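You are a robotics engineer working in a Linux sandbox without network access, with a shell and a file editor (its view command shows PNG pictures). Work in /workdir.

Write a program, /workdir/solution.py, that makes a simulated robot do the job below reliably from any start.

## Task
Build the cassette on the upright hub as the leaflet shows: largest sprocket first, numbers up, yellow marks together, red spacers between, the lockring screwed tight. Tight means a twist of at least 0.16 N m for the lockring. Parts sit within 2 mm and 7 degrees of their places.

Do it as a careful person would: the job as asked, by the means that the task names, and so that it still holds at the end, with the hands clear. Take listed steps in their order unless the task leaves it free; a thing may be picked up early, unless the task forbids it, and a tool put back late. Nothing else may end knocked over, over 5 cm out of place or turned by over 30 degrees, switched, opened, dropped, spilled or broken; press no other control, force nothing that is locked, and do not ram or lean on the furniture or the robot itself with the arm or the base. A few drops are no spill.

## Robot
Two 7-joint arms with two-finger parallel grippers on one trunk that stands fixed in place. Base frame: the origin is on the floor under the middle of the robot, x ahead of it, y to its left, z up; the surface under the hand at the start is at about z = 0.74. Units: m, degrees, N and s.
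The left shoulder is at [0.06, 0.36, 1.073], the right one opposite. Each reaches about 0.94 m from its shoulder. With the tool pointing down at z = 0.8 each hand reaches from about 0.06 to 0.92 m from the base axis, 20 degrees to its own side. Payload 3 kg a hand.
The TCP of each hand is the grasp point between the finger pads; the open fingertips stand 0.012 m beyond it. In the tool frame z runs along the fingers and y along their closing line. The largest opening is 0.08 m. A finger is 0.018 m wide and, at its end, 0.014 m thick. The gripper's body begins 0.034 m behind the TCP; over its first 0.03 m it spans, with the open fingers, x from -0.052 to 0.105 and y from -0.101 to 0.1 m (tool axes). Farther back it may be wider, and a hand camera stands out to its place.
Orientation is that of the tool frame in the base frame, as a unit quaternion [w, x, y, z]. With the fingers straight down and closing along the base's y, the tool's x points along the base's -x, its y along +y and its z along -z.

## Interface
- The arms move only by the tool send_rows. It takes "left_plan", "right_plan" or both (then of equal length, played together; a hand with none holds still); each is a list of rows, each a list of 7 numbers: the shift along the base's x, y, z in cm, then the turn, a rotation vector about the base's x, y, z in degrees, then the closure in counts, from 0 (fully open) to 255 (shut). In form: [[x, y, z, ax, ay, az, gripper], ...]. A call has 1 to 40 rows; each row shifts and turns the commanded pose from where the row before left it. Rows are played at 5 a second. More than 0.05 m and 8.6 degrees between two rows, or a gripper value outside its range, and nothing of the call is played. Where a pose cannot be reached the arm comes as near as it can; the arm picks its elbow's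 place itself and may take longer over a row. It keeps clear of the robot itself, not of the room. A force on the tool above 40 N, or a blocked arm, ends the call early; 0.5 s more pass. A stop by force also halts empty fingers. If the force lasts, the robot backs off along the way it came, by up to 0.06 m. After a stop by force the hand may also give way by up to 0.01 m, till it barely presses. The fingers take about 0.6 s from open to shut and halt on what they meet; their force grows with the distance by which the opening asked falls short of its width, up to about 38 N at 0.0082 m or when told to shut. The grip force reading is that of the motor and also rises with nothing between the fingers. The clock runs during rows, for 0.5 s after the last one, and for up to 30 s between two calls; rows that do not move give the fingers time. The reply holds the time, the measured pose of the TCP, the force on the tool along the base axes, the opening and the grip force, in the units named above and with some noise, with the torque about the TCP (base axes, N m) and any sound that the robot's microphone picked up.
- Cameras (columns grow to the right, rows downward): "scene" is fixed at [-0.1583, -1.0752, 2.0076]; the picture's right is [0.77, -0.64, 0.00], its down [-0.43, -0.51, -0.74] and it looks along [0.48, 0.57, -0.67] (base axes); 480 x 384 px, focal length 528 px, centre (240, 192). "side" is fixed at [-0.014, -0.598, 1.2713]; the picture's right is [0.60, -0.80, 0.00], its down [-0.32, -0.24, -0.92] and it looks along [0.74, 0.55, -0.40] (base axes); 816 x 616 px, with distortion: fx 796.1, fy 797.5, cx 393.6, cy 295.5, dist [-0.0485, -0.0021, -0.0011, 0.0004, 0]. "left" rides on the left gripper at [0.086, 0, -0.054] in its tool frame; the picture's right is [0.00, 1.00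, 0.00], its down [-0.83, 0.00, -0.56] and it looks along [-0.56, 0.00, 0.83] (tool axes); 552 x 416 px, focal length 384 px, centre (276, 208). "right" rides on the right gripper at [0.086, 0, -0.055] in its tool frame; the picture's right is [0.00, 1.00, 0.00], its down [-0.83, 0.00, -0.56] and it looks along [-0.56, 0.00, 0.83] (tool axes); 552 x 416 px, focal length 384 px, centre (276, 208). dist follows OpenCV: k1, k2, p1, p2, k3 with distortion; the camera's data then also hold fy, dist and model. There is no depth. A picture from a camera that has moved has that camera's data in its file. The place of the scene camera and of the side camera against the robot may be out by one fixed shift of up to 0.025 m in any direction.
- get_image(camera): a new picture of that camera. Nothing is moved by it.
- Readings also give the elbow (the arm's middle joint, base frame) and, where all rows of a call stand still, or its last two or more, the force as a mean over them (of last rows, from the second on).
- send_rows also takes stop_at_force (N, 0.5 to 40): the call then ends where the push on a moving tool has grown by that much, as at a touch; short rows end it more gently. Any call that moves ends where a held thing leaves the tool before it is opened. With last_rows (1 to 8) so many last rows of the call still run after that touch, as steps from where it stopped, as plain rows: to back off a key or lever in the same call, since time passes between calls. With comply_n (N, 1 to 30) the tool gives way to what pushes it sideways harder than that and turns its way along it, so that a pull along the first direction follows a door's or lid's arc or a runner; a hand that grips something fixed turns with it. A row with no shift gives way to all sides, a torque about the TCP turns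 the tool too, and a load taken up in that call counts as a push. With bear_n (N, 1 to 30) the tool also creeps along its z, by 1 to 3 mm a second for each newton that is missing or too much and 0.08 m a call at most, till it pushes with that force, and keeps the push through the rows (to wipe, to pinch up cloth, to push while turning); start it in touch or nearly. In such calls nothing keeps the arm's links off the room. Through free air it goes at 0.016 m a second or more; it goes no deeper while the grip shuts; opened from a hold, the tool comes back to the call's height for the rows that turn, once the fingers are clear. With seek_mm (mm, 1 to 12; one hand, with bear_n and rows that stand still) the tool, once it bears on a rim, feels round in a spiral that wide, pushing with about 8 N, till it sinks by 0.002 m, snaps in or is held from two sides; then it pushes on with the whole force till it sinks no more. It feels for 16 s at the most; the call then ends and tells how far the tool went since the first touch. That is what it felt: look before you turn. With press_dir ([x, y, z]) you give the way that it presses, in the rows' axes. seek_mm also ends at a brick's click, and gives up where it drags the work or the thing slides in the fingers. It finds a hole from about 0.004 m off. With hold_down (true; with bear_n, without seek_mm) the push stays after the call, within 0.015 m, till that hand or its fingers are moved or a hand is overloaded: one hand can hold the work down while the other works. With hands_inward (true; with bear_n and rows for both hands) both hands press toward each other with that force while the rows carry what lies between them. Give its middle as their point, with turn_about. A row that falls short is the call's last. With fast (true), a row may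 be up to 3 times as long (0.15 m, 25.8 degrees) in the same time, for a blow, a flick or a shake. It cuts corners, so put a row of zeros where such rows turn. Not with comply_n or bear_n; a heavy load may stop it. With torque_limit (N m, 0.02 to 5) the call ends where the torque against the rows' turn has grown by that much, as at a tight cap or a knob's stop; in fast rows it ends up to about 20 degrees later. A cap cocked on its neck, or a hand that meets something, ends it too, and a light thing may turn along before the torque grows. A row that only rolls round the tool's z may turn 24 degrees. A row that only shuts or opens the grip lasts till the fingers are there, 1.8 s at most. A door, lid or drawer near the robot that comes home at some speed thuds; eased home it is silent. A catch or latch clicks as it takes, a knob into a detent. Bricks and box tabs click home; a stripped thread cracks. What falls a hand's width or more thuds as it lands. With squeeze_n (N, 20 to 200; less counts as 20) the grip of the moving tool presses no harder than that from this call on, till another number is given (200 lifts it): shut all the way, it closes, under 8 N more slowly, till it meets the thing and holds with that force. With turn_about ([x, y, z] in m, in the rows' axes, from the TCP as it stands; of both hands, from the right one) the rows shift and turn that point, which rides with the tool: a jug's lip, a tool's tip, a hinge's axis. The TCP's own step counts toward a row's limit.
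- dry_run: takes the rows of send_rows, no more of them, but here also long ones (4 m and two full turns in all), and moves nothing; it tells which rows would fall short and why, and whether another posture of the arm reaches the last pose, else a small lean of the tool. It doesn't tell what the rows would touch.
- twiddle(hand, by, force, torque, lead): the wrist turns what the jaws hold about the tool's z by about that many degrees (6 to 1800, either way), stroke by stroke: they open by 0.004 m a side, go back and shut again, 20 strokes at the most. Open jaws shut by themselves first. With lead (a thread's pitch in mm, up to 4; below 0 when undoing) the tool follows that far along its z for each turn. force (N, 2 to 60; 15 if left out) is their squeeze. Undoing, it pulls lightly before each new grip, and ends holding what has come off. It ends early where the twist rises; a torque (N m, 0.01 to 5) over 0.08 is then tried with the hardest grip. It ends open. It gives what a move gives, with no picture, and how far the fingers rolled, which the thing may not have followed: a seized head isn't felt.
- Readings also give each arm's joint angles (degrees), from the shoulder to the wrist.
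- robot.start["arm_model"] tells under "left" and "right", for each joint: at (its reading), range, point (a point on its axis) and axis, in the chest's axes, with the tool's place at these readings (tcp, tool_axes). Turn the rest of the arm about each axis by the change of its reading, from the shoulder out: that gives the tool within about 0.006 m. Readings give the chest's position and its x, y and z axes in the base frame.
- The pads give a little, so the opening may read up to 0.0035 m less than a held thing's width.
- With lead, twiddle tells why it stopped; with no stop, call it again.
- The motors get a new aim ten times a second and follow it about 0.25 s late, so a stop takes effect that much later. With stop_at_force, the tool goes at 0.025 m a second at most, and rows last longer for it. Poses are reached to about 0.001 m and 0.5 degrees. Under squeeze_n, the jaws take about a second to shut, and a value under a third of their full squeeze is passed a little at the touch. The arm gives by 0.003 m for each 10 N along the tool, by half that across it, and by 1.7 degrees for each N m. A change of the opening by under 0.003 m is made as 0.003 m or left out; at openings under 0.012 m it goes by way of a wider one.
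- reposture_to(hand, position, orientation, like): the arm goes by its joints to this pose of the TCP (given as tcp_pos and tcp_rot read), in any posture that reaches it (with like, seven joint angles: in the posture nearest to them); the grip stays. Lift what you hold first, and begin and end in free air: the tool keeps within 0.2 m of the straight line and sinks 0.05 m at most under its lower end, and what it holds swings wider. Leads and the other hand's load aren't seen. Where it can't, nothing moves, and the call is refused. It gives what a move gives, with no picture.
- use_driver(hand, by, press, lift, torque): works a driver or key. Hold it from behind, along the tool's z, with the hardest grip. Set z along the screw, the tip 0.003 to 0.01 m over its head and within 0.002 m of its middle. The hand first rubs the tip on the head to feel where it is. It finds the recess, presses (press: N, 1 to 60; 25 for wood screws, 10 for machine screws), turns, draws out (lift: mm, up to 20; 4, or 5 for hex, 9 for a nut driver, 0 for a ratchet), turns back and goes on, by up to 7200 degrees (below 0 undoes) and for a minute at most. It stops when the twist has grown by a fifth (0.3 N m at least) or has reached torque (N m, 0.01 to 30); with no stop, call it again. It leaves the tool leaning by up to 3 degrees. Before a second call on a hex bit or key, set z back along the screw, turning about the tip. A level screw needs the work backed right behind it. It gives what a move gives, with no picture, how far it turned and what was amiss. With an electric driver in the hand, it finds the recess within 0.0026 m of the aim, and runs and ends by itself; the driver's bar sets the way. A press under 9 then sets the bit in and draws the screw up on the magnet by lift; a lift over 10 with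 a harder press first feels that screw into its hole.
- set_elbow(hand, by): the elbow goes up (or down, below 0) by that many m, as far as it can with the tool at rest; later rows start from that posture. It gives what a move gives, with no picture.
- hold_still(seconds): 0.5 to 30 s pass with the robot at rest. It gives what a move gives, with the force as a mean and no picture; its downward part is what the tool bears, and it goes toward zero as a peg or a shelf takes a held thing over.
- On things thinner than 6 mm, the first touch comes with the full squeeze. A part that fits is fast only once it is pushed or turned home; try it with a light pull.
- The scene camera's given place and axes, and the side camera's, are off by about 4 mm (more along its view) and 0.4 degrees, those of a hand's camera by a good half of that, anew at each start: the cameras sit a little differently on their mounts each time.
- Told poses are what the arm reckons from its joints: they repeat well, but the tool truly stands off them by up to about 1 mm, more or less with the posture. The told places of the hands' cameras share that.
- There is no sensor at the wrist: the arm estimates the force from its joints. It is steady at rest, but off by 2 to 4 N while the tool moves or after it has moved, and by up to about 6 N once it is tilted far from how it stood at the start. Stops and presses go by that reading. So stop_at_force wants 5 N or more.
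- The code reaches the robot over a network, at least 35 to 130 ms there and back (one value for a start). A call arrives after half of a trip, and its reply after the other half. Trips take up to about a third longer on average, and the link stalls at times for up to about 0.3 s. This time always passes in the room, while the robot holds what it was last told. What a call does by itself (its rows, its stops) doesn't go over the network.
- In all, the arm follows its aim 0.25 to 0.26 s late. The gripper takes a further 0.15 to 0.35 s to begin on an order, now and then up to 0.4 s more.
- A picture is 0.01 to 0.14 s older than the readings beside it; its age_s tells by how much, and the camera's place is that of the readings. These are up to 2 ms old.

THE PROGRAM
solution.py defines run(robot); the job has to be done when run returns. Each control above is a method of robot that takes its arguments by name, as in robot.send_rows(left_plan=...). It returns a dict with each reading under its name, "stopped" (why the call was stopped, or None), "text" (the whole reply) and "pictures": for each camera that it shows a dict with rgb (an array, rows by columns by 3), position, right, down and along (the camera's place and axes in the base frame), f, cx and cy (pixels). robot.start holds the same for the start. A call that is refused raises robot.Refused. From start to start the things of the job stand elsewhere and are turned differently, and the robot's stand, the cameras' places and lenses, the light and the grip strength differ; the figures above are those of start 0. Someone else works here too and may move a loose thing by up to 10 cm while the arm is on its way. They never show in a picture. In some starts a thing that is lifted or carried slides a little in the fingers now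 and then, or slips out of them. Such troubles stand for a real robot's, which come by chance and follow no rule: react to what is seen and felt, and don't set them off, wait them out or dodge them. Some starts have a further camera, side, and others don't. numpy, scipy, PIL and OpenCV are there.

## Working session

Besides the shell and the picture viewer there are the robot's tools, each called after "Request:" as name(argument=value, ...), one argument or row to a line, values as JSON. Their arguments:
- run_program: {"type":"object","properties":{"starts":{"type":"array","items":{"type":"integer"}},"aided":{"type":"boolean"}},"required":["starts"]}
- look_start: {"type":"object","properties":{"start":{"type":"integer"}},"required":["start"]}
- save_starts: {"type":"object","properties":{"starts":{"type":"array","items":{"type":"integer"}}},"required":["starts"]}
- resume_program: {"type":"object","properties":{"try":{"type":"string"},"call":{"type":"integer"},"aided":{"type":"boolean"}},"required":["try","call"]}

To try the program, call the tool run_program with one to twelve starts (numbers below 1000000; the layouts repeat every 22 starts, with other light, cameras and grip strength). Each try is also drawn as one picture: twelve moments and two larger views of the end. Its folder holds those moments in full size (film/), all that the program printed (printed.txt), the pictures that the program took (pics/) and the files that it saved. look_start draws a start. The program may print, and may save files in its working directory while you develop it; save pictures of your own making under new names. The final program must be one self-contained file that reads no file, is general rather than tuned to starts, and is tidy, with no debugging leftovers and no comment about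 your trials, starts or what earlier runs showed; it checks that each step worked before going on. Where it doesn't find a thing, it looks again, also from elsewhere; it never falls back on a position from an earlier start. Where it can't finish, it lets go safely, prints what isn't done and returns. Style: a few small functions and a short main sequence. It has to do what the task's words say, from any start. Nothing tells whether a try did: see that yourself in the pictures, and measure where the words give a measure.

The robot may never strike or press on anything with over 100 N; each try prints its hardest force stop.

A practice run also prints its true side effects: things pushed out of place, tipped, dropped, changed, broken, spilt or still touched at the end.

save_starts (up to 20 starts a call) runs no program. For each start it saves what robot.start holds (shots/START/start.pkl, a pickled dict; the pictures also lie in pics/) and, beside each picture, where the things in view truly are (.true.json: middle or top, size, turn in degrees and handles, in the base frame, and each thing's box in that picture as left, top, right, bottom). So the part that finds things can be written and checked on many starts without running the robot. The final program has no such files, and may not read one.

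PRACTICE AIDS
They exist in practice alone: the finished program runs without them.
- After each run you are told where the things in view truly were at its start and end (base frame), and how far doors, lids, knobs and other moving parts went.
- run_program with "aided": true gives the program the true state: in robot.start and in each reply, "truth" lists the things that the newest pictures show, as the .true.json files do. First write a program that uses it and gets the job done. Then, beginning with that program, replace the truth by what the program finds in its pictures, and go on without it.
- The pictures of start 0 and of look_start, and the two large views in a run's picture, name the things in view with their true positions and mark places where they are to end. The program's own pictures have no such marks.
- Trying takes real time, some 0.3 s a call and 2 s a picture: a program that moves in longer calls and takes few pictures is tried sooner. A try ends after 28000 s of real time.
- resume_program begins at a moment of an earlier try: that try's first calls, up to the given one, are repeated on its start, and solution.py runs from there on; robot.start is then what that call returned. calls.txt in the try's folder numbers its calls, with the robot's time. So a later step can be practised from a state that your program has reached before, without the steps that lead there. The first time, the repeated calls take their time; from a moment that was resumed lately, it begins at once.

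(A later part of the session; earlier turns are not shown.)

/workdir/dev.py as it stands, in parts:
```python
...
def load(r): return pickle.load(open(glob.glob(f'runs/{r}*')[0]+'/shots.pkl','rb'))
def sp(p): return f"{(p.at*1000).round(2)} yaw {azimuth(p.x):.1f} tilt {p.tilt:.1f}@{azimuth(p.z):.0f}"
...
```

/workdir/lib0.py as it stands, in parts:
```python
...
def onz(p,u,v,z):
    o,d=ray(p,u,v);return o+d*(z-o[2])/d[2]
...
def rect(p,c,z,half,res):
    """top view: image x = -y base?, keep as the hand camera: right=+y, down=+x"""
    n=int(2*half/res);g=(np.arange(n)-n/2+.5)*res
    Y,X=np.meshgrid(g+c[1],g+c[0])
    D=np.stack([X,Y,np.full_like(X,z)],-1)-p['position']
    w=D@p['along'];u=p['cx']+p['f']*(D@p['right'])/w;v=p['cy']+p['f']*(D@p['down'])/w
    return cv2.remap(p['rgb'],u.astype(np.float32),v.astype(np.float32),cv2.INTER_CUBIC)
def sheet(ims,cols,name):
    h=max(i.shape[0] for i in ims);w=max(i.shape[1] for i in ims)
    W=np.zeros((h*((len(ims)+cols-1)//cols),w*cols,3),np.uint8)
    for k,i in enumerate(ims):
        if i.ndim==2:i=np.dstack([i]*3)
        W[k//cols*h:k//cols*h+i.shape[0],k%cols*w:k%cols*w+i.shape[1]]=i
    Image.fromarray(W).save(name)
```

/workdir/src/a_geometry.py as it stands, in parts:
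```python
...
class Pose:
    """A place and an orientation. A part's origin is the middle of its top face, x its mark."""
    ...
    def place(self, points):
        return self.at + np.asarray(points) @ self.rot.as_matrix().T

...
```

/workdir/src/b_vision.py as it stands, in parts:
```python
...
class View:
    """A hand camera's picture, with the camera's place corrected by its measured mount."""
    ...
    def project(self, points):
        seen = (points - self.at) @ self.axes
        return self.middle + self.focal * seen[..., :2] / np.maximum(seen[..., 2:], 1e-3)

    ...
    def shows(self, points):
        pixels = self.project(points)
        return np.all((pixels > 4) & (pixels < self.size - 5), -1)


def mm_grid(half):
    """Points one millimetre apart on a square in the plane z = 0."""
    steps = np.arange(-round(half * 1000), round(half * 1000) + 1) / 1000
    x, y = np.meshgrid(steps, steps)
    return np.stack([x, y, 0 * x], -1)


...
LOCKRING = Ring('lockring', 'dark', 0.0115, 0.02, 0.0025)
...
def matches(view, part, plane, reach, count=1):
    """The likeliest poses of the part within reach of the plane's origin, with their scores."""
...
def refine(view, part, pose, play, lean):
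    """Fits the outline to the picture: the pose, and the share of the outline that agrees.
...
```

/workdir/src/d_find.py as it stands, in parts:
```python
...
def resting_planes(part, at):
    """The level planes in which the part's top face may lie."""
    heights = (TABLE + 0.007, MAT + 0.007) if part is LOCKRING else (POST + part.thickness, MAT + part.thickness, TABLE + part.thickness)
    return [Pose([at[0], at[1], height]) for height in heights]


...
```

```bash
cd /workdir && ls && ls runs && cat src/a_geometry.py src/b_vision.py
```

```text
cal0.py
cal_left0.pkl
cal_right0.pkl
core0.py
dev.py
e1.py
e2.py
e3.py
e4.py
e5.py
e6.py
e7.py
e8.py
e9.py
hub0.py
hubs.py
lib0.py
pics
pin0.py
runs
sh.py
shapefit.py
shots
solution.py
src
start0
t1.py
t2.py
t3.py
t4.py
v
vis0.py
002_start0
003_start0
004_start0
005_start0
006_start0
007_start0
008_start0
009_start0
010_start0
011_start0
012_start0
013_start0
014_start0
015_start0
015_start1
015_start2
"""Builds the cassette on the upright hub and screws the lockring tight.

Sprockets that are wider than the jaws are tipped on their posts and pinched by their faces;
the other parts are taken across their diameter. Every part is measured before it is gripped,
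again over the hub, and once more on the stack. Lengths are in m, angles in degrees.
"""
from functools import lru_cache

import cv2
import numpy as np
from scipy.ndimage import map_coordinates
from scipy.optimize import least_squares
from scipy.spatial.transform import Rotation

TEETH = (28, 26, 24, 22, 20, 18, 16, 14, 12)
UP = np.array([0.0, 0.0, 1.0])
FINGERTIP = 0.012       # how far the fingers reach beyond the TCP
WIDE_OPEN = 0.08


class Unfinished(Exception):
    """The job cannot be carried on."""


# ---------------------------------------------------------------- geometry

def sin(angle):
    return np.sin(np.radians(angle))


def cos(angle):
    return np.cos(np.radians(angle))


def wrap(angle):
    return (angle + 180) % 360 - 180


def heading(angle):
    """Level unit vector(s) at this azimuth."""
    return np.stack([cos(angle), sin(angle), np.zeros_like(angle, float)], -1)


def azimuth(vector):
    return np.degrees(np.arctan2(vector[1], vector[0]))


def turn(axis, angle):
    return Rotation.from_rotvec(np.asarray(axis, float) * angle, degrees=True)


def frame(y, z):
    return Rotation.from_matrix(np.column_stack([np.cross(y, z), y, z]))


class Pose:
    """A place and an orientation. A part's origin is the middle of its top face, x its mark."""

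    def __init__(self, at, rot=Rotation.identity()):
        self.at, self.rot = np.array(at, float), rot
        self.x, self.y, self.z = rot.as_matrix().T
        self.tilt = np.degrees(np.arccos(np.clip(self.z[2], -1, 1)))

    def __matmul__(self, other):
        return Pose(self.place(other.at), self.rot * other.rot)

    def __add__(self, shift):
        return Pose(self.at + shift, self.rot)

    def __sub__(self, shift):
        return Pose(self.at - shift, self.rot)

    def inv(self):
        return Pose(-self.rot.inv().apply(self.at), self.rot.inv())

    def place(self, points):
        return self.at + np.asarray(points) @ self.rot.as_matrix().T

    def turned(self, axis, angle, about=None):
        about, rot = self.at if about is None else about, turn(axis, angle)
        return Pose(about + rot.apply(self.at - about), rot * self.rot)


# ---------------------------------------------------------------- pictures

class View:
    """A hand camera's picture, with the camera's place corrected by its measured mount."""

    def __init__(self, picture, mount):
        axes = np.column_stack([picture['right'], picture['down'], picture['along']])
        self.told = Pose(picture['position'], Rotation.from_matrix(axes))
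        self.focal, self.middle = picture['f'], np.array([picture['cx'], picture['cy']]) - 0.5
        red, green, blue = cv2.split(cv2.GaussianBlur(np.float32(picture['rgb']), (0, 0), 0.6))
        self.shades = {'light': (red + green + blue) / 3, 'dark': -np.minimum(green, 110),
                       'red': np.maximum(red - 1.3 * green, 0),
                       'yellow': np.maximum(np.minimum(red, green) - 1.4 * blue, 0),
                       'blue': np.maximum(blue - 1.6 * red, 0)}
        self.size = np.array(red.shape[::-1])
        self.set_mount(mount)

    def set_mount(self, mount):
        camera = self.told @ Pose(mount[:3], Rotation.from_rotvec(mount[3:6]))
        self.at, self.axes = camera.at, camera.rot.as_matrix()

    def project(self, points):
        seen = (points - self.at) @ self.axes
        return self.middle + self.focal * seen[..., :2] / np.maximum(seen[..., 2:], 1e-3)

    def slope(self, points, normals):
        """Pixels by which the points' images move along the normals, per metre of shift."""
        seen = (points - self.at) @ self.axes
        depthward = -np.sum(normals * seen[:, :2], 1) / seen[:, 2]
        return (self.focal / seen[:, 2:] * np.c_[normals, depthward]) @ self.axes.T

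    def sample(self, shade, points):
        pixels = self.project(points)
        return map_coordinates(self.shades[shade], [pixels[..., 1], pixels[..., 0]], order=1, mode='nearest')

    def shows(self, points):
        pixels = self.project(points)
        return np.all((pixels > 4) & (pixels < self.size - 5), -1)


def mm_grid(half):
    """Points one millimetre apart on a square in the plane z = 0."""
    steps = np.arange(-round(half * 1000), round(half * 1000) + 1) / 1000
    x, y = np.meshgrid(steps, steps)
    return np.stack([x, y, 0 * x], -1)


def band(radii, inner, outer):
    inside = (radii >= inner) & (radii <= outer)
    return inside / inside.sum()


def arc(radius, first, last, count, outward):
    """Edge points on a circle, with the directions that point out of the material."""
    radial = heading(np.linspace(first, last, count))
    return np.c_[radius * radial, outward * radial]


class Ring:
    """A flat round part, known by one shade that sets it off from what lies round it."""

    def __init__(self, name, shade, bore, radius, thickness):
        self.name, self.shade, self.bore, self.radius, self.thickness = name, shade, bore, radius, thickness
        self.outline = self.draw_outline()
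        grid = mm_grid(radius + 0.006)
        self.kernel = self.draw_kernel(np.hypot(grid[..., 0], grid[..., 1]), azimuth(grid.transpose(2, 0, 1)))

    def draw_outline(self):
        circles = [(self.radius, 1), (self.bore, -1)] if self.bore else [(self.radius, 1)]
        return np.vstack([arc(radius, 0, 354, 60, outward) for radius, outward in circles])

    def draw_kernel(self, radii, angles):
        around = band(radii, self.radius + 0.002, self.radius + 0.005)
        if self.bore:
            around = (around + band(radii, self.bore - 0.006, self.bore - 0.002)) / 2
        return band(radii, self.bore, self.radius) - around

    def response(self, flat):
        return cv2.filter2D(flat, -1, np.float32(self.kernel), borderType=cv2.BORDER_REPLICATE)

    def orient(self, view, pose, response):
        return pose


class Sprocket(Ring):
    """A toothed plate, known by the number of its teeth and turned by its yellow mark."""

    def __init__(self, teeth):
        self.teeth, self.pitch_radius = teeth, 0.00635 / sin(180 / teeth)
        super().__init__(f'sprocket {teeth}', 'light', 0.0175, self.pitch_radius + 0.0024, 0.0018)

    def draw_outline(self):
        seat, flank = np.array([10, 30, 50]), np.array([0.0005, 0.0017, 0.0029, 0.0041])
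        roller = np.array([self.pitch_radius, 0, 0])
        tip = self.pitch_radius + 0.0033
        half = np.vstack([np.c_[roller + 0.004 * heading(180 - seat), heading(-seat)],
                          np.c_[roller + 0.004 * heading(114) + np.outer(flank, heading(24)), np.tile(heading(-66), (4, 1))],
                          np.r_[tip * heading(180 / self.teeth - 0.017 / tip), heading(180 / self.teeth)]])
        gap = np.vstack([half, half * [1, -1, 1, 1, -1, 1]]).reshape(-1, 3)
        edges = [turn(UP, 90 + 360 * k / self.teeth).apply(gap).reshape(-1, 6) for k in range(self.teeth)]
        rim = self.pitch_radius - (0.0097 if self.teeth > 20 else 0.0087)
        for window in range(60, 360, 60) if self.teeth >= 20 else ():
            edges += [arc(0.0245, window - 16, window + 16, 8, 1), arc(rim, window - 17, window + 17, 10, -1)]
            for side in (-1, 1):
                spoke = np.outer(np.linspace(0.0265, rim - 0.002, 4), heading(window + side * 20.85))
                edges.append(np.c_[spoke, np.tile(heading(window - side * 69.15), (4, 1))])
        return np.vstack(edges)

    def draw_kernel(self, radii, angles):
        teeth = band(radii, self.pitch_radius - 0.003, self.pitch_radius + 0.002)
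        return -teeth * np.exp(1j * self.teeth * np.radians(angles - 90))

    def response(self, flat):
        real, imaginary = (cv2.filter2D(flat, -1, np.float32(part), borderType=cv2.BORDER_REPLICATE)
                           for part in (self.kernel.real, self.kernel.imag))
        return real + 1j * imaginary

    def orient(self, view, pose, response):
        turns = (np.degrees(np.angle(response)) + 360 * np.arange(self.teeth)) / self.teeth
        reach = min(0.023, self.pitch_radius - 0.0055)
        patch = heading(turns[:, None] + np.linspace(-9, 9, 7))[:, :, None] * np.linspace(0.0175, reach, 4)[:, None]
        yellow = view.sample('yellow', pose.place(patch)).mean((1, 2))
        return pose.turned(pose.z, turns[yellow.argmax()])


SPROCKETS = [Sprocket(teeth) for teeth in TEETH]
SPACER = Ring('spacer', 'red', 0.0176, 0.0205, 0.0025)
LOCKRING = Ring('lockring', 'dark', 0.0115, 0.02, 0.0025)
AXLE = Ring('axle', 'light', 0, 0.0085, 0)


def matches(view, part, plane, reach, count=1):
    """The likeliest poses of the part within reach of the plane's origin, with their scores."""
    grid = mm_grid(reach + part.radius + 0.006)
    points = plane.place(grid)
    response = part.response(view.sample(part.shade, points))
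    score = np.abs(response) if np.iscomplexobj(response) else response.copy()
    score *= view.shows(points) & (np.linalg.norm(grid, axis=-1) <= reach)
    found = []
    for _ in range(count):
        best = np.unravel_index(score.argmax(), score.shape)
        found.append((score[best], part.orient(view, Pose(points[best], plane.rot), response[best])))
        score[np.linalg.norm(grid - grid[best], axis=-1) < part.radius] = 0
    return found


def find_edges(view, part, pose, reach):
    """Looks along the outline's normals for edges: points, image normals, offsets in pixels."""
    points, outward = pose.place(part.outline[:, :3]), pose.rot.apply(part.outline[:, 3:])
    to_camera = view.at - points
    wall_shows = np.sum(to_camera * outward, 1) > 0.05 * np.linalg.norm(to_camera, axis=1)
    points = points - np.outer(wall_shows, pose.z) * part.thickness
    usable = view.shows(points) & ~(wall_shows & isinstance(part, Sprocket))
    points, outward = points[usable], outward[usable]
    pixels = view.project(points)
    along = view.project(points + 1e-4 * np.cross(pose.z, outward)) - pixels
    normals = along[:, ::-1] * [-1, 1] / (np.linalg.norm(along, axis=1, keepdims=True) + 1e-12)
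    normals *= np.sign(np.sum(normals * (view.project(points + 1e-4 * outward) - pixels), 1))[:, None]
    steps = np.arange(-reach - 1, reach + 1.01, 0.25)
    lines = pixels[:, None] + normals[:, None] * steps[:, None]
    profile = map_coordinates(view.shades[part.shade], [lines[..., 1], lines[..., 0]], order=1, mode='nearest')
    drop = profile[:, :-4] - profile[:, 4:]
    if isinstance(part, Sprocket):
        drop *= np.sign(profile[:, :1] - profile[:, -1:])
    peak, row = drop[:, 2:-2].argmax(1) + 2, np.arange(len(drop))
    before, at, after = drop[row, peak - 2], drop[row, peak], drop[row, peak + 2]
    offsets = steps[peak + 2] + 0.5 * np.clip(0.5 * (before - after) / (before - 2 * at + after - 1e-9), -1, 1)
    return points, normals, np.where(at > 5, offsets - 0.1, 50)


def refine(view, part, pose, play, lean):
    """Fits the outline to the picture: the pose, and the share of the outline that agrees.

    play and lean tell how well the height and the tilt are known beforehand.
    """
    spread = np.r_[0.01, 0.01, play, np.radians([lean, lean, 5])]
    moved, misfit = np.zeros(6), np.zeros(0)
    for reach in (6, 5, 4, 3, 2, 2, 1.5, 1.5):
        points, normals, offsets = find_edges(view, part, pose, reach)
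        slope = view.slope(points, normals)
        jacobian, step, scale = np.c_[slope, np.cross(points - pose.at, slope)], np.zeros(6), 0.2 * reach
        for _ in range(4):
            weights = 1 / (scale ** 2 + (offsets - jacobian @ step) ** 2)
            step = np.linalg.solve(jacobian.T @ (jacobian * weights[:, None]) + np.diag(spread ** -2),
                                   jacobian.T @ (weights * offsets) - moved / spread ** 2)
        moved, misfit = moved + step, offsets - jacobian @ step
        pose = Pose(pose.at + step[:3], Rotation.from_rotvec(step[3:]) * pose.rot)
    return pose, np.sum(np.abs(misfit) < 0.6) / max(len(misfit), 0.3 * len(part.outline))


def measure(view, part, planes, reach=0.012, play=0.003, lean=4):
    """The best fit of the part near any of the planes: its pose and its quality."""
    found = sorted((matches(view, part, plane, reach)[0] for plane in planes), key=lambda match: -match[0])
    return max((refine(view, part, pose, play, lean) for _, pose in found[:3]), key=lambda fit: fit[1])
```

```bash
cd /workdir && cat src/c_hand.py src/d_find.py src/z_dev.py e9.py dev.py lib0.py sh.py
```

```text
# ---------------------------------------------------------------- hands

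CAMERA_AT, CAMERA_LOOKS = np.array([0.086, 0, -0.054]), np.array([-0.5614, 0, 0.8275])
TRAVEL_HEIGHT = 0.97


def downward(side, lean):
    """Fingers down, the camera toward the azimuth `side`, the fingers leaning that way by `lean`."""
    return frame(heading(side - 90), sin(lean) * heading(side) - cos(lean) * UP)


def viewpoint(target, distance, side, lean):
    """The tool pose from which the hand's camera has the target in the middle of its picture."""
    rot = downward(side, lean)
    return Pose(target - rot.apply(distance * CAMERA_LOOKS + CAMERA_AT), rot)


def at_least(pose, height):
    return pose + UP * max(0, height - pose.at[2])


class Hand:
    """One arm with its gripper and camera."""

    def __init__(self, robot, side):
        self.robot, self.side, self.outward = robot, side, 1 if side == 'left' else -1
        self.reading, self.opening, self.mount = robot.start, WIDE_OPEN, np.zeros(6)
        self.shoulder = np.array([0.06, 0.36 * self.outward, 1.073])
        self.home = Pose([0.58, 0.36 * self.outward, 1.05], downward(45 * self.outward, 0))
        self.home_joints = None

    @property
    def pose(self):
        return Pose(self.reading[f'{self.side}_tcp_pos'], Rotation.from_quat(np.roll(self.reading[f'{self.side}_tcp_rot'], -1)))

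    @property
    def width(self):
        return self.reading[f'{self.side}_gripper_width']

    def rows(self, poses, step, swing):
        closure, rows, last = 255 * (1 - self.opening / WIDE_OPEN), [], self.pose
        for pose in poses:
            shift, twist = pose.at - last.at, (pose.rot * last.rot.inv()).as_rotvec(degrees=True)
            count = int(max(np.linalg.norm(shift) / step, np.linalg.norm(twist) / swing)) + 1
            rows += [np.r_[shift * 100 / count, twist / count, closure].tolist()] * count
            last = pose
        return rows

    def play(self, rows, **options):
        for first in range(0, len(rows), 40):
            self.reading = self.robot.send_rows(**{f'{self.side}_plan': rows[first:first + 40]}, **options)
            if self.reading['stopped']:
                break

    def move(self, *poses, step=0.04, **options):
        """Goes through the poses in straight lines; tells whether it came to the last."""
        self.play(self.rows([*poses, poses[-1]], step, 8), **options)
        miss = poses[-1].inv() @ self.pose
        return not self.reading['stopped'] and np.linalg.norm(miss.at) < 0.004 and miss.rot.magnitude() < 0.04

    def reaches(self, *poses):
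        return 'short' not in self.robot.dry_run(**{f'{self.side}_plan': self.rows(poses, 4, 360)})['text']

    def route(self, goal, height=TRAVEL_HEIGHT):
        """The way to the goal over the top of everything on the table."""
        return at_least(self.pose, height), at_least(goal, height), goal

    def grip(self, opening, **options):
        self.opening = float(np.clip(opening, 0, WIDE_OPEN))
        self.play(self.rows([self.pose] * 7, 1, 8), **options)

    def seek(self, force, reach):
        """Presses what is held down and feels round for the fit, then pushes it home."""
        self.play(self.rows([self.pose] * 5, 1, 8), bear_n=force, seek_mm=reach, press_dir=[0, 0, -1])

    def look(self):
        return View(self.robot.get_image(camera=self.side)['pictures'][self.side], self.mount)

    def look_at(self, target, distance, stances=((0, 12), (0, 22), (30, 25), (-20, 30))):
        """A picture of the target from the first stance (camera side, lean) that is in reach."""
        for side, lean in stances:
            route = self.route(viewpoint(target, distance, side * self.outward, lean))
            if self.reaches(*route) and self.move(*route):
                return self.look()
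        return None

    def park(self):
        """Goes home and takes up the posture that the arm first had there."""
        self.move(at_least(self.pose, self.home.at[2]), self.home)
        joints = self.reading[f'{self.side}_joint angles']
        self.home_joints = self.home_joints or joints
        if np.abs(np.subtract(joints, self.home_joints)).max() > 20:
            self.reading = self.robot.reposture_to(hand=self.side, position=self.home.at.tolist(), like=self.home_joints,
                                                   orientation=np.roll(self.home.rot.as_quat(), 1).tolist())


# ---------------------------------------------------------------- finding things

TABLE, MAT, POST = 0.74, 0.75, 0.774        # heights that the searches begin from
HUB_HEIGHT = 0.162


def resting_planes(part, at):
    """The level planes in which the part's top face may lie."""
    heights = (TABLE + 0.007, MAT + 0.007) if part is LOCKRING else (POST + part.thickness, MAT + part.thickness, TABLE + part.thickness)
    return [Pose([at[0], at[1], height]) for height in heights]


def spot(view, part, at, reach):
    """All the places near `at` where the picture shows such a part lying level."""
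    found = []
    for plane in resting_planes(part, at):
        for _, guess in matches(view, part, plane, reach, 6 if part is SPACER else 1):
            pose, quality = refine(view, part, guess, 0.01, 4)
            if quality > 0.65 and all(np.linalg.norm(pose.at - other.at) > 0.03 for other in found):
                found.append(pose)
    return found


def calibrate(hand, sprocket, pose):
    """Finds how the camera sits on the hand from pictures of one sprocket taken all round."""
    sightings = []
    for side, lean, distance in ((0, -10, 0.16), (0, 28, 0.14), (45, 10, 0.13), (90, -10, 0.14), (90, 25, 0.16),
                                 (135, 10, 0.2), (175, 25, 0.14), (175, -10, 0.16), (90, 8, 0.22)):
        view = hand.look_at(pose.at, distance, [(side, lean)])
        seen, quality = measure(view, sprocket, [pose]) if view else (None, 0)
        if quality > 0.7:
            points, normals, offsets = find_edges(view, sprocket, seen, 1.5)
            good = np.abs(offsets) < 1
            sightings.append((view, seen.inv().place(points[good]), normals[good],
                              np.sum(view.project(points[good]) * normals[good], 1) + offsets[good]))

    def misfit(unknowns):
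        plate = Pose(pose.at + unknowns[6:9], turn(UP, azimuth(pose.x) + np.degrees(unknowns[9])))
        for view, *_ in sightings:
            view.set_mount(unknowns[:6])
        return np.concatenate([np.sum(view.project(plate.place(points)) * normals, 1) + unknowns[10] - edges
                               for view, points, normals, edges in sightings])

    if len(sightings) < 7:
        return False
    fit = least_squares(misfit, np.zeros(11), loss='soft_l1', f_scale=0.3, x_scale=[1e-3] * 3 + [1e-2] * 3 + [1e-3] * 3 + [1e-2, 1])
    log('calibrate', hand.side, fit.x[:3] * 1000, np.degrees(fit.x[3:6]), np.percentile(np.abs(fit.fun), [50, 95]))
    if np.percentile(np.abs(fit.fun), 95) > 2:
        return False
    hand.mount = fit.x[:6]
    return True


def blue_plate(view, at):
    """The middle of the hub's blue stand, if the picture shows it."""
    points = Pose([at[0], at[1], TABLE + 0.006]).place(mm_grid(0.25))
    blue = np.uint8((view.sample('blue', points) > 15) & view.shows(points))
    blue = cv2.morphologyEx(blue, cv2.MORPH_OPEN, np.ones((5, 5)))
    if blue.sum() < 1500:
        return None
    (column, row), _, _ = cv2.minAreaRect(cv2.findNonZero(blue))
    return points[round(row), round(column)]


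def crossing(views, points):
    """Where the lines of sight from the cameras to the points meet."""
    rays = [(point - view.at) / np.linalg.norm(point - view.at) for view, point in zip(views, points)]
    across = [np.eye(3) - np.outer(ray, ray) for ray in rays]
    return np.linalg.solve(sum(across), sum(matrix @ view.at for matrix, view in zip(across, views)))


def groove_azimuth(view, top):
    """The direction of the hub's yellow groove, from the yellow on its rim."""
    angles = np.arange(0, 360, 0.25)
    rim = top - UP * AXLE_RISE + heading(angles)[:, None] * np.linspace(0.015, 0.0158, 3)[:, None]
    yellow = view.sample('yellow', rim).mean(1)
    return azimuth(heading(angles[yellow > yellow.max() / 2]).mean(0))


def locate_hub(hand, guess):
    """The pose of the axle's end, x toward the yellow groove, as this hand's camera sees it."""
    views, ends = [], []
    for distance, stances in ((0.2, [(0, 28)]), (0.13, [(0, 32)]), (0.13, [(0, 5), (0, 10), (0, 15)]), (0.13, [(60, 12), (50, 20)])):
        view = hand.look_at(guess, distance, stances)
        planes = [Pose(guess + UP * rise) for rise in (0, -0.01, 0.01)]
        end, quality = measure(view, AXLE, planes, reach=0.02 if views else 0.035, play=0.01, lean=0.01) if view else (None, 0)
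        log('axle', end and end.at * 1000, quality)
        if quality > 0.7:
            views.append(view)
            ends.append(end.at)
            guess = end.at
    if len(views) < 3:
        return None
    top = crossing(views, ends)
    return Pose(top, turn(UP, azimuth(sum(heading(groove_azimuth(view, top)) for view in views[1:]))))


import pickle
np.set_printoptions(suppress=True,linewidth=170,precision=2)
shots={};TRUTH=[None]
def sp(p): return f"{(p.at*1000).round(2)} yaw {azimuth(p.x):.1f} tilt {p.tilt:.1f}@{azimuth(p.z):.0f}"
def log(*a): print(*[sp(x) if isinstance(x,Pose) else round(x,4) if isinstance(x,float) else x for x in a])
_look=Hand.look
def look(self):
    r=self.robot.get_image(camera=self.side);pic=r['pictures'][self.side];TRUTH[0]=r.get('truth')
    shots[len(shots)]=dict(pic,mount=self.mount.copy(),side=self.side);print(f'  [pic {len(shots)-1} {self.side}]')
    return View(pic,self.mount)
Hand.look=look
_play=Hand.play
def play(self,rows,**o):
    _play(self,rows,**o);l=self.reading;k=self.side
    odd=l['stopped'] or ('short' in l['text'] and l['text'].split('chest axes')[1][60:300].replace('\n',' '))
    if odd or VERBOSE: print(f"   {k} t={l['clock']} {(self.pose.at*1000).round(1)} F{l[k+'_wrist_force']} w{self.width} {l.get(f'the {k} tool went since the first touch','')} {(odd or '').split('; the commanded')[0]}")
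Hand.play=play
VERBOSE=False
def save(): pickle.dump(shots,open('shots.pkl','wb'))
AXLE_RISE=.003
def run(robot):
  try:
    hands=[Hand(robot,s) for s in('left','right')]
    for h in hands:h.park();log(h.home_joints)
    for h in hands:
        found=[]
        for x,y in((.74,.3),(.68,.06)):
            at=np.array([x,y*h.outward,POST]);v=h.look_at(at,.34)
            for part in SPROCKETS+[SPACER,LOCKRING]:
                for p in spot(v,part,at,.27):log(part.name,p);found.append((part,p))
            b=blue_plate(v,at);log('blue',b if b is None else b*1000)
        part,p=min([f for f in found if f[0] in SPROCKETS[:7]],key=lambda f:np.linalg.norm(f[1].at-[.68,.25*h.outward,POST]))
        log(calibrate(h,part,p))
        log('hub',locate_hub(h,np.r_[b[:2],TABLE+HUB_HEIGHT]))
        h.park()
  finally: save()
import pickle,time,glob,json
for f in sorted(glob.glob('src/[ab]_*.py')): exec(open(f).read())
from lib0 import sheet
np.set_printoptions(suppress=True,linewidth=170)
MOUNT0={'left':np.r_[np.array([-1.2,-0.59,1.11])/1000,np.radians([-0.03,0.05,-0.2])],'right':np.r_[np.array([0.77,1.94,2.44])/1000,np.radians([0.06,0.07,0.04])]}
def load(r): return pickle.load(open(glob.glob(f'runs/{r}*')[0]+'/shots.pkl','rb'))
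def sp(p): return f"{(p.at*1000).round(2)} yaw {azimuth(p.x):.1f} tilt {p.tilt:.1f}@{azimuth(p.z):.0f}"
S={s.teeth:s for s in SPROCKETS}
def overlay(pic,v,items,k=2):
    im=cv2.resize(pic['rgb'],None,fx=k,fy=k,interpolation=cv2.INTER_CUBIC)
    for part,pose in items:
        pts,nr,off=find_edges(v,part,pose,1.5)
        for (x,y),o in zip((v.project(pts)+.5)*k,off): cv2.circle(im,(int(x),int(y)),1,(0,255,0) if abs(o)<.6 else (255,0,255),-1)
        x,y=(v.project(pose.place([.02,0,0]))+.5)*k;cv2.circle(im,(int(x),int(y)),4,(0,0,255),1)
    return im
import numpy as np, pickle
from scipy.spatial.transform import Rotation as Rot
def ray(p,u,v):
    d=np.array(p['along'])+np.array(p['right'])*(u-p['cx'])/p['f']+np.array(p['down'])*(v-p['cy'])/p['f']
    return np.array(p['position']),d/np.linalg.norm(d)
def tri(rays):
    A=np.zeros((3,3));b=np.zeros(3)
    for o,d in rays:
        M=np.eye(3)-np.outer(d,d);A+=M;b+=M@o
    return np.linalg.solve(A,b)
def onz(p,u,v,z):
    o,d=ray(p,u,v);return o+d*(z-o[2])/d[2]
import cv2
from PIL import Image
def rect(p,c,z,half,res):
    """top view: image x = -y base?, keep as the hand camera: right=+y, down=+x"""
    n=int(2*half/res);g=(np.arange(n)-n/2+.5)*res
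    Y,X=np.meshgrid(g+c[1],g+c[0])
    D=np.stack([X,Y,np.full_like(X,z)],-1)-p['position']
    w=D@p['along'];u=p['cx']+p['f']*(D@p['right'])/w;v=p['cy']+p['f']*(D@p['down'])/w
    return cv2.remap(p['rgb'],u.astype(np.float32),v.astype(np.float32),cv2.INTER_CUBIC)
def sheet(ims,cols,name):
    h=max(i.shape[0] for i in ims);w=max(i.shape[1] for i in ims)
    W=np.zeros((h*((len(ims)+cols-1)//cols),w*cols,3),np.uint8)
    for k,i in enumerate(ims):
        if i.ndim==2:i=np.dstack([i]*3)
        W[k//cols*h:k//cols*h+i.shape[0],k%cols*w:k%cols*w+i.shape[1]]=i
    Image.fromarray(W).save(name)
from lib0 import *
import sys,glob
d=glob.glob(f'runs/{sys.argv[1]}*')[0]
s=pickle.load(open(d+'/shots.pkl','rb'))
names=sys.argv[2:] or list(s)[:12]
print(list(s))
sheet([s[k]['rgb'] for k in names],3,'v/a.png')
```

```bash
cd /workdir && cat pin0.py && cat e8.py && cat runs/015_start1/printed.txt | head -60
```

```text
def lean(arm,n,A,cam):
    print('=== lean',n,A)
    p=locate(arm,n,5);c=np.r_[p[0][:2],.774];Rr=pitch_radius(n)+.0024
    R=pinch_ori(A,72,cam);y=R.apply([0,cam,0]);z=R.apply([0,0,1]);w=.055
    q=c-U(A)*Rr+y*w/2-z*.001
    arm.go(arm.cmd[0]+Z*.05,say=False)
    arm.go(q-U(A)*.004+Z*.05,R,grip=counts(w),say=False);arm.go(q-U(A)*.004,step=.01)
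    for k,(f,u) in enumerate([(.001,0),(.003,.006),(.008,.010),(.012,.012)]):
        arm.go(q+U(A)*f+Z*u,step=.002,held=True,say=False)
    tr(arm,n,f'{n}l')
    arm.go(q+U(A)*.004+Z*.02,step=.004,say=False)
    arm.go(q+U(A)*.03+Z*.09+R.apply([0,0,0]),pinch_ori(A,80,cam),step=.01,say=False)
    r=arm.snap(f'{n}lean');v=View(shots[f'{n}lean'],MOUNT0[arm.side]);t=spr(r['truth'],n);print(t)
    g=(np.array(t['centre'])+Z*.001,Rot.from_rotvec(U(A+90)*np.radians(t['tilt']))*turn_z(t['yaw']-90))
    p,ql=fit(v,sprocket_outline(n),g,[.01,.01,.005,.1,.1,.1],(10,8,6,5,4,3,2,2,1.5,1.5),bias=.1);print('lean',show(p),ql)
    return p
def pinch(arm,n,p,cam,phi,s0):
    nz=p[1].apply(Z);th=np.degrees(np.arccos(nz[2]));A=np.degrees(np.arctan2(nz[1],nz[0]));Rr=pitch_radius(n)+.0024
    up=-np.cos(np.radians(th))*U(A)+np.sin(np.radians(th))*Z
    rim=p[0]-nz*.002+up*Rr;foot=p[0]-nz*.002-up*Rr;print('th',th,'A',A,'rim',rim,'foot',foot)
    def pose(th,phi):
        al=np.radians(phi-th);w=s0*np.tan(al)+.002/np.cos(al)
        t=np.radians(th);rim=foot+2*Rr*(-np.cos(t)*U(A)+np.sin(t)*Z)
        R=pinch_ori(A,phi,cam);y=R.apply([0,cam,0]);z=R.apply([0,0,1])
        return rim+y*w/2+z*(s0-.012),R,w
    q,R,w=pose(th,phi);z=R.apply([0,0,1]);print('w',w,'corner',q[2]+.034*np.sin(np.radians(phi))-.101*np.cos(np.radians(phi)))
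    arm.go(q-z*.04,R,grip=counts(w+.008),say=False);arm.go(q-z*.02,rest=2);arm.go(q,step=.004);tr(arm,n,f'{n}pa')
    arm.jaw(0,n=8,squeeze_n=20);tr(arm,n,f'{n}pb')
    for k,t in enumerate(np.linspace(th,phi,5)[1:]):
        q,R,w=pose(t,phi);arm.go(q,R,step=.003,held=True);tr(arm,n,f'{n}p{"cdef"[k]}')
    arm.go(q+Z*.03,step=.01,squeeze_n=200);tr(arm,n,f'{n}pg')
    t=spr(arm.r.get_image(camera=arm.side)['truth'],n);q,Q=arm.pose();print('in hand',Q.inv().apply(t['centre']-q)*1000,'depth',(Rr+.012-Q.inv().apply(t['centre']-q)[2])*1000)
    return (Q.inv().apply(t['centre']-q+Q.apply([0,cam*.001,0])),Rot.from_matrix(np.column_stack([[0,0,1],[cam,0,0],[0,cam,0]]))*turn_z(t['yaw']-90-A))
def observe(obs,arm,n,hold,name,hub):
    p=meas(obs,n,part_at(arm,hold),name,(8,6,5,4,3,2,1.5,1.5));q,Q=arm.pose()
    c,ql=axle(View(shots[name],MOUNT0[obs.side]),hub);print('    axle',(c*1000).round(2),round(ql,2),'rel',((p[0]-c)*1000).round(2))
    return (Q.inv().apply(p[0]-q),Q.inv()*p[1]),c
def seek(arm,n=4,mm=3):
    t=arm.last['clock']
    arm.send([[0,0,0,0,0,0,255]]*5,bear_n=n,seek_mm=mm,press_dir=[0,0,-1]);l=arm.last
    print('seek',round(l['clock']-t,1),l.get(f'the {arm.side} tool went since the first touch'),l['stopped'],arm.info());arm.cmd=arm.pose()
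def run(robot):
    L,Rr=Arm(robot,'left'),Arm(robot,'right')
    L.flip([0.6,0.3,1.0]);Rr.flip([0.6,-0.3,1.0])
    hub=np.array([.7684,-.0142,.9023]);n=28
    hold=pinch(L,28,lean(L,28,22,1),1,62,.014)
    L.go(L.cmd[0]+Z*.1,say=False)
    L.go(*tool_for(hold,hub+[0,0,.06],turn_z(180)));print(L.last['left_joint angles'])
    L.go(*tool_for(hold,hub+[0,0,.008],turn_z(180)));print(L.last['left_joint angles'])
    R=ori(-60,-5);Rr.go([.7,-.2,1.05],R)
    view(Rr,hub,.2,-60,-5);print(Rr.pose()[0],Rr.last['right_joint angles'])
    L.snap('side0','side')
    hold,c=observe(Rr,L,n,hold,'o0',hub)
    L.go(*tool_for(hold,c+[0,0,.003],turn_z(180)),step=.005)
    hold,c=observe(Rr,L,n,hold,'o1',hub)
    seek(L);L.snap('side1','side')
    hold,c=observe(Rr,L,n,hold,'o2',hub)
    save()
[7.1, -3.3, -7.0, 125.7, -0.8, 57.6, -134.4]
[1.9, -3.5, -2.0, 125.9, -0.3, 57.6, -134.8]
  [pic 0 left]
sprocket 28 [872.29 457.39 777.49] yaw -160.4 tilt 0.1@2
sprocket 22 [867.39 297.69 778.21] yaw -160.2 tilt 0.3@46
sprocket 18 [745.91 382.86 779.84] yaw 163.2 tilt 0.4@118
sprocket 14 [742.39 271.82 779.73] yaw 147.1 tilt 0.3@82
sprocket 12 [749.5  487.51 780.67] yaw 179.3 tilt 0.3@92
spacer [642.99 262.05 778.71] yaw 0.0 tilt 1.5@9
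spacer [645.49 337.07 778.84] yaw 0.0 tilt 2.5@-1
spacer [647.59 412.2  778.5 ] yaw 0.0 tilt 2.5@-18
spacer [650.02 487.13 778.33] yaw -0.0 tilt 1.8@-165
blue [768. 109. 746.]
  [pic 1 left]
sprocket 20 [ 732.47 -144.7   778.84] yaw 151.0 tilt 0.3@-48
spacer [ 638.51 -107.63  779.49] yaw -0.0 tilt 0.7@176
spacer [641.81 263.17 776.45] yaw 0.1 tilt 2.8@-47
spacer [ 640.74 -184.62  776.21] yaw -0.0 tilt 1.5@-117
blue None
  [pic 2 left]
  [pic 3 left]
  [pic 4 left]
  [pic 5 left]
  [pic 6 left]
  [pic 7 left]
  [pic 8 left]
  [pic 9 left]
calibrate left [-1.24  0.19  1.02] [ 0.16  0.12 -0.06] [0.2  0.54]
True
Traceback (most recent call last):
  File "solution.py", line 506, in run
    log('hub',locate_hub(h,np.r_[b[:2],TABLE+HUB_HEIGHT]))
                                 ~^^^^
TypeError: 'NoneType' object is not subscriptable
```

```bash
cd /workdir && cat > t5.py <<'E'
from dev import *
ims=[]
for r in('015_start0','015_start1','015_start2'):
    s=load(r);print(list(s))
    ims+=[s[0]['rgb'],s[1]['rgb']]
sheet(ims,2,'v/a.png')
E
python t5.py
```

```text
[0, 1, 2, 3, 4, 5, 6, 7, 8, 9, 10]
[0, 1, 2, 3, 4, 5, 6, 7, 8, 9]
[0, 1, 2, 3, 4, 5, 6, 7, 8, 9]
```

View /workdir/v/a.png

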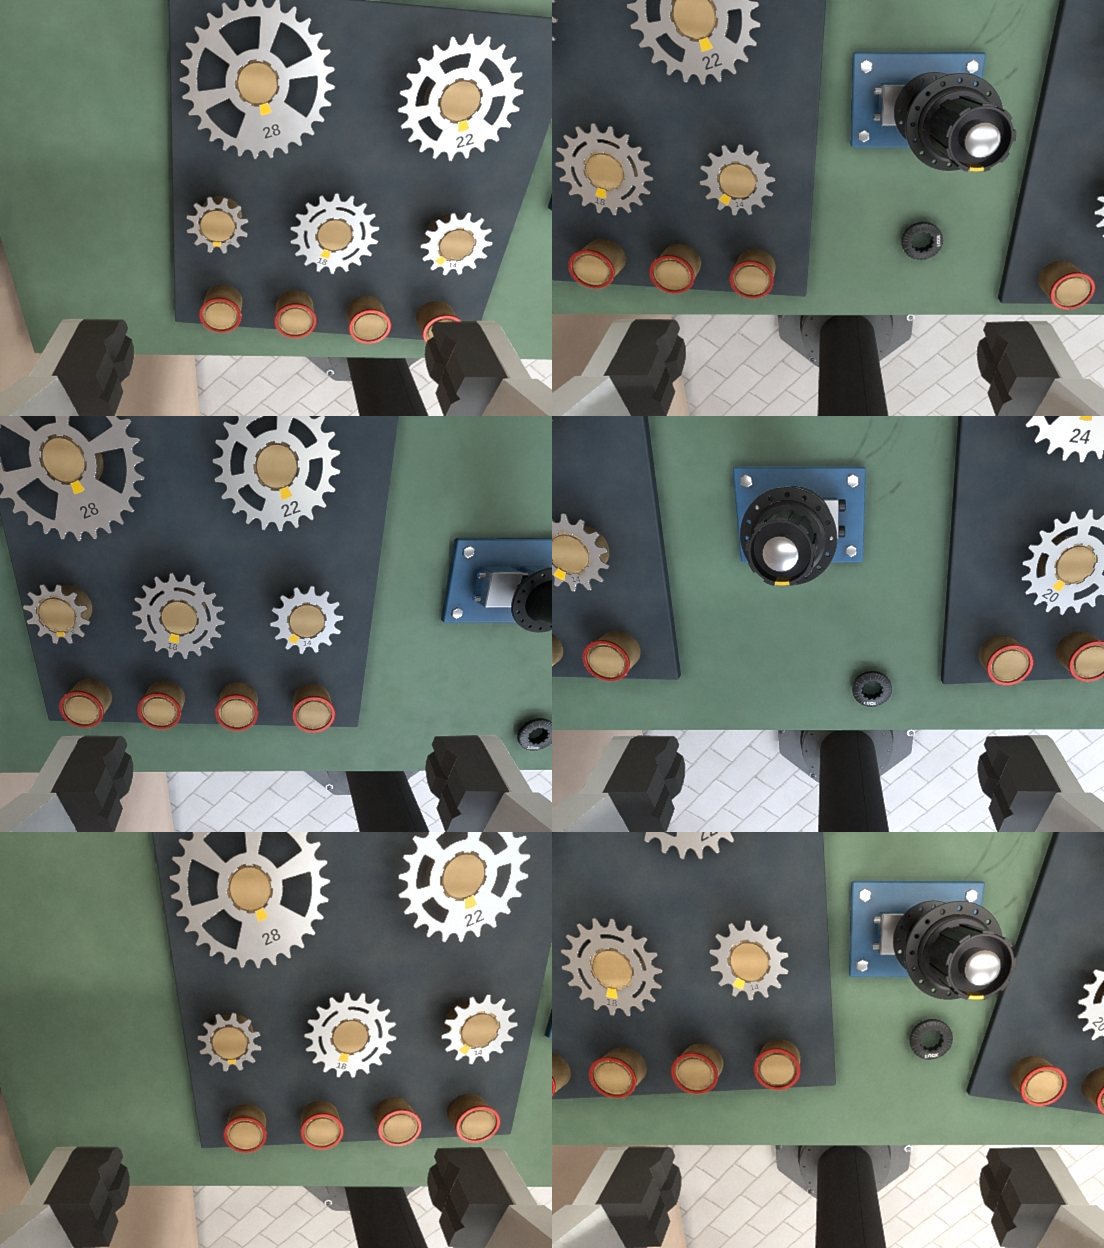

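```bash
cd /workdir && cat > t5.py <<'E'
from dev import *
from lib0 import onz,rect
ims=[]
for r,(u,v_),(bu,bv) in(('015_start0',(370,240),(330,65)),('015_start1',(319,273),(250,60)),('015_start2',(380,207),(340,58))):
    s=load(r);p=s[1];c=onz(p,u,v_,.747);print(c, p['rgb'][bv,bu],p['rgb'][bv+40,bu-20] ,p['rgb'][v_+25,u+25],p['rgb'][v_,u+14])
    ims+=[rect(p,c,.747,.03,.00015)]
    v=View(p,np.zeros(6))
    for pl in resting_planes(LOCKRING,c) if 0 else [Pose(c)]:
        for sc,g in matches(v,LOCKRING,pl,.2,3):
            print(sc,sp(g),refine(v,LOCKRING,g,.01,4)[1])
sheet(ims,3,'v/a.png')
E
python t5.py; ls runs/*/shots.pkl; grep -l lock e*.py
```

```text
[ 0.63481418 -0.03476596  0.747     ] [ 84 109 133] [ 64  89 112] [113 139 117] [105 106 104]
25.175398 [731.81 -87.77 747.  ] yaw 0.0 tilt 0.0@0 0.24166666666666667
23.957373 [ 722.81 -112.77  747.  ] yaw 0.0 tilt 0.0@0 0.2
23.756145 [639.81 -30.77 747.  ] yaw 0.0 tilt 0.0@0 0.3333333333333333
[0.59405492 0.01475219 0.747     ] [ 63  86 105] [42 46 43] [113 141 126] [ 97 103 111]
24.508188 [602.05  16.75 747.  ] yaw 0.0 tilt 0.0@0 0.375
20.595694 [731.05 109.75 747.  ] yaw 0.0 tilt 0.0@0 0.6833333333333333
18.744146 [ 719.05 -121.25  747.  ] yaw 0.0 tilt 0.0@0 0.225
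[ 0.669999   -0.04126272  0.747     ] [108 133 155] [51 67 81] [130 155 126] [80 80 78]
22.49345 [674.   -36.26 747.  ] yaw 0.0 tilt 0.0@0 0.2916666666666667
21.064568 [735.   -86.26 747.  ] yaw 0.0 tilt 0.0@0 0.38333333333333336
20.081226 [ 715.   -178.26  747.  ] yaw 0.0 tilt 0.0@0 0.25742574257425743
runs/002_start0/shots.pkl
runs/003_start0/shots.pkl
runs/004_start0/shots.pkl
runs/005_start0/shots.pkl
runs/006_start0/shots.pkl
runs/007_start0/shots.pkl
runs/008_start0/shots.pkl
runs/009_start0/shots.pkl
runs/010_start0/shots.pkl
runs/011_start0/shots.pkl
runs/013_start0/shots.pkl
runs/014_start0/shots.pkl
runs/015_start0/shots.pkl
runs/015_start1/shots.pkl
runs/015_start2/shots.pkl
e6.py
```

View /workdir/v/a.png

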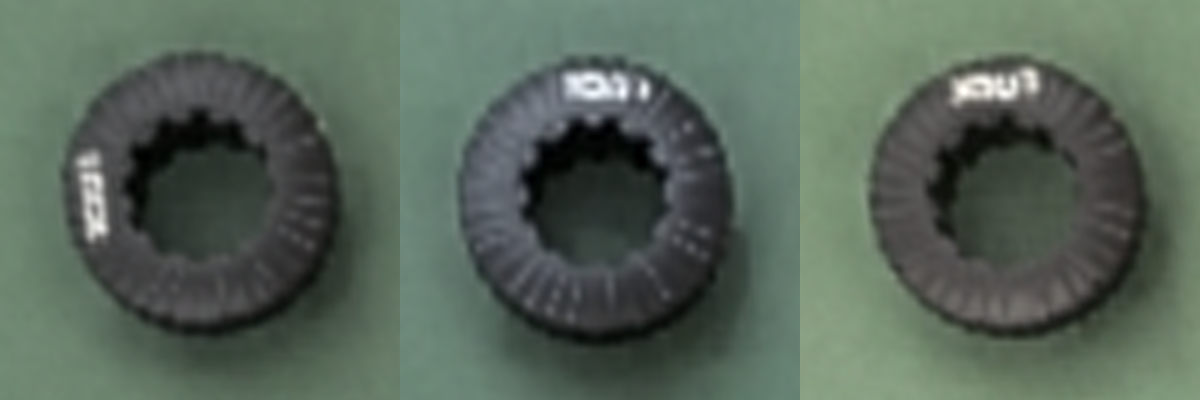

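```bash
cd /workdir && cat > t5.py <<'E'
from dev import *
ims=[]
for k in range(20):
    s=pickle.load(open(f'shots/{k}/start.pkl','rb'))
    best=None
    for side in('left','right'):
        p=s['pictures'][side];v=View(p,np.zeros(6))
        pts=Pose([.74,0,.746]).place(mm_grid(.22))[::2,::2]
        px=v.project(pts).astype(np.float32)
        im=cv2.remap(p['rgb'],px[...,0],px[...,1],cv2.INTER_LINEAR)
        if side=='left' or v.shows(pts).mean()>best[0]: best=(v.shows(pts).mean(),im)
    im=best[1];f=cv2.GaussianBlur(np.float32(im),(0,0),1);r,g,b=cv2.split(f)
    ims+=[im,np.uint8(np.clip((b-r)*4,0,255))] if k<15 else []
sheet(ims,6,'v/a.png')
E
python t5.py
```

```text
(no output)
```

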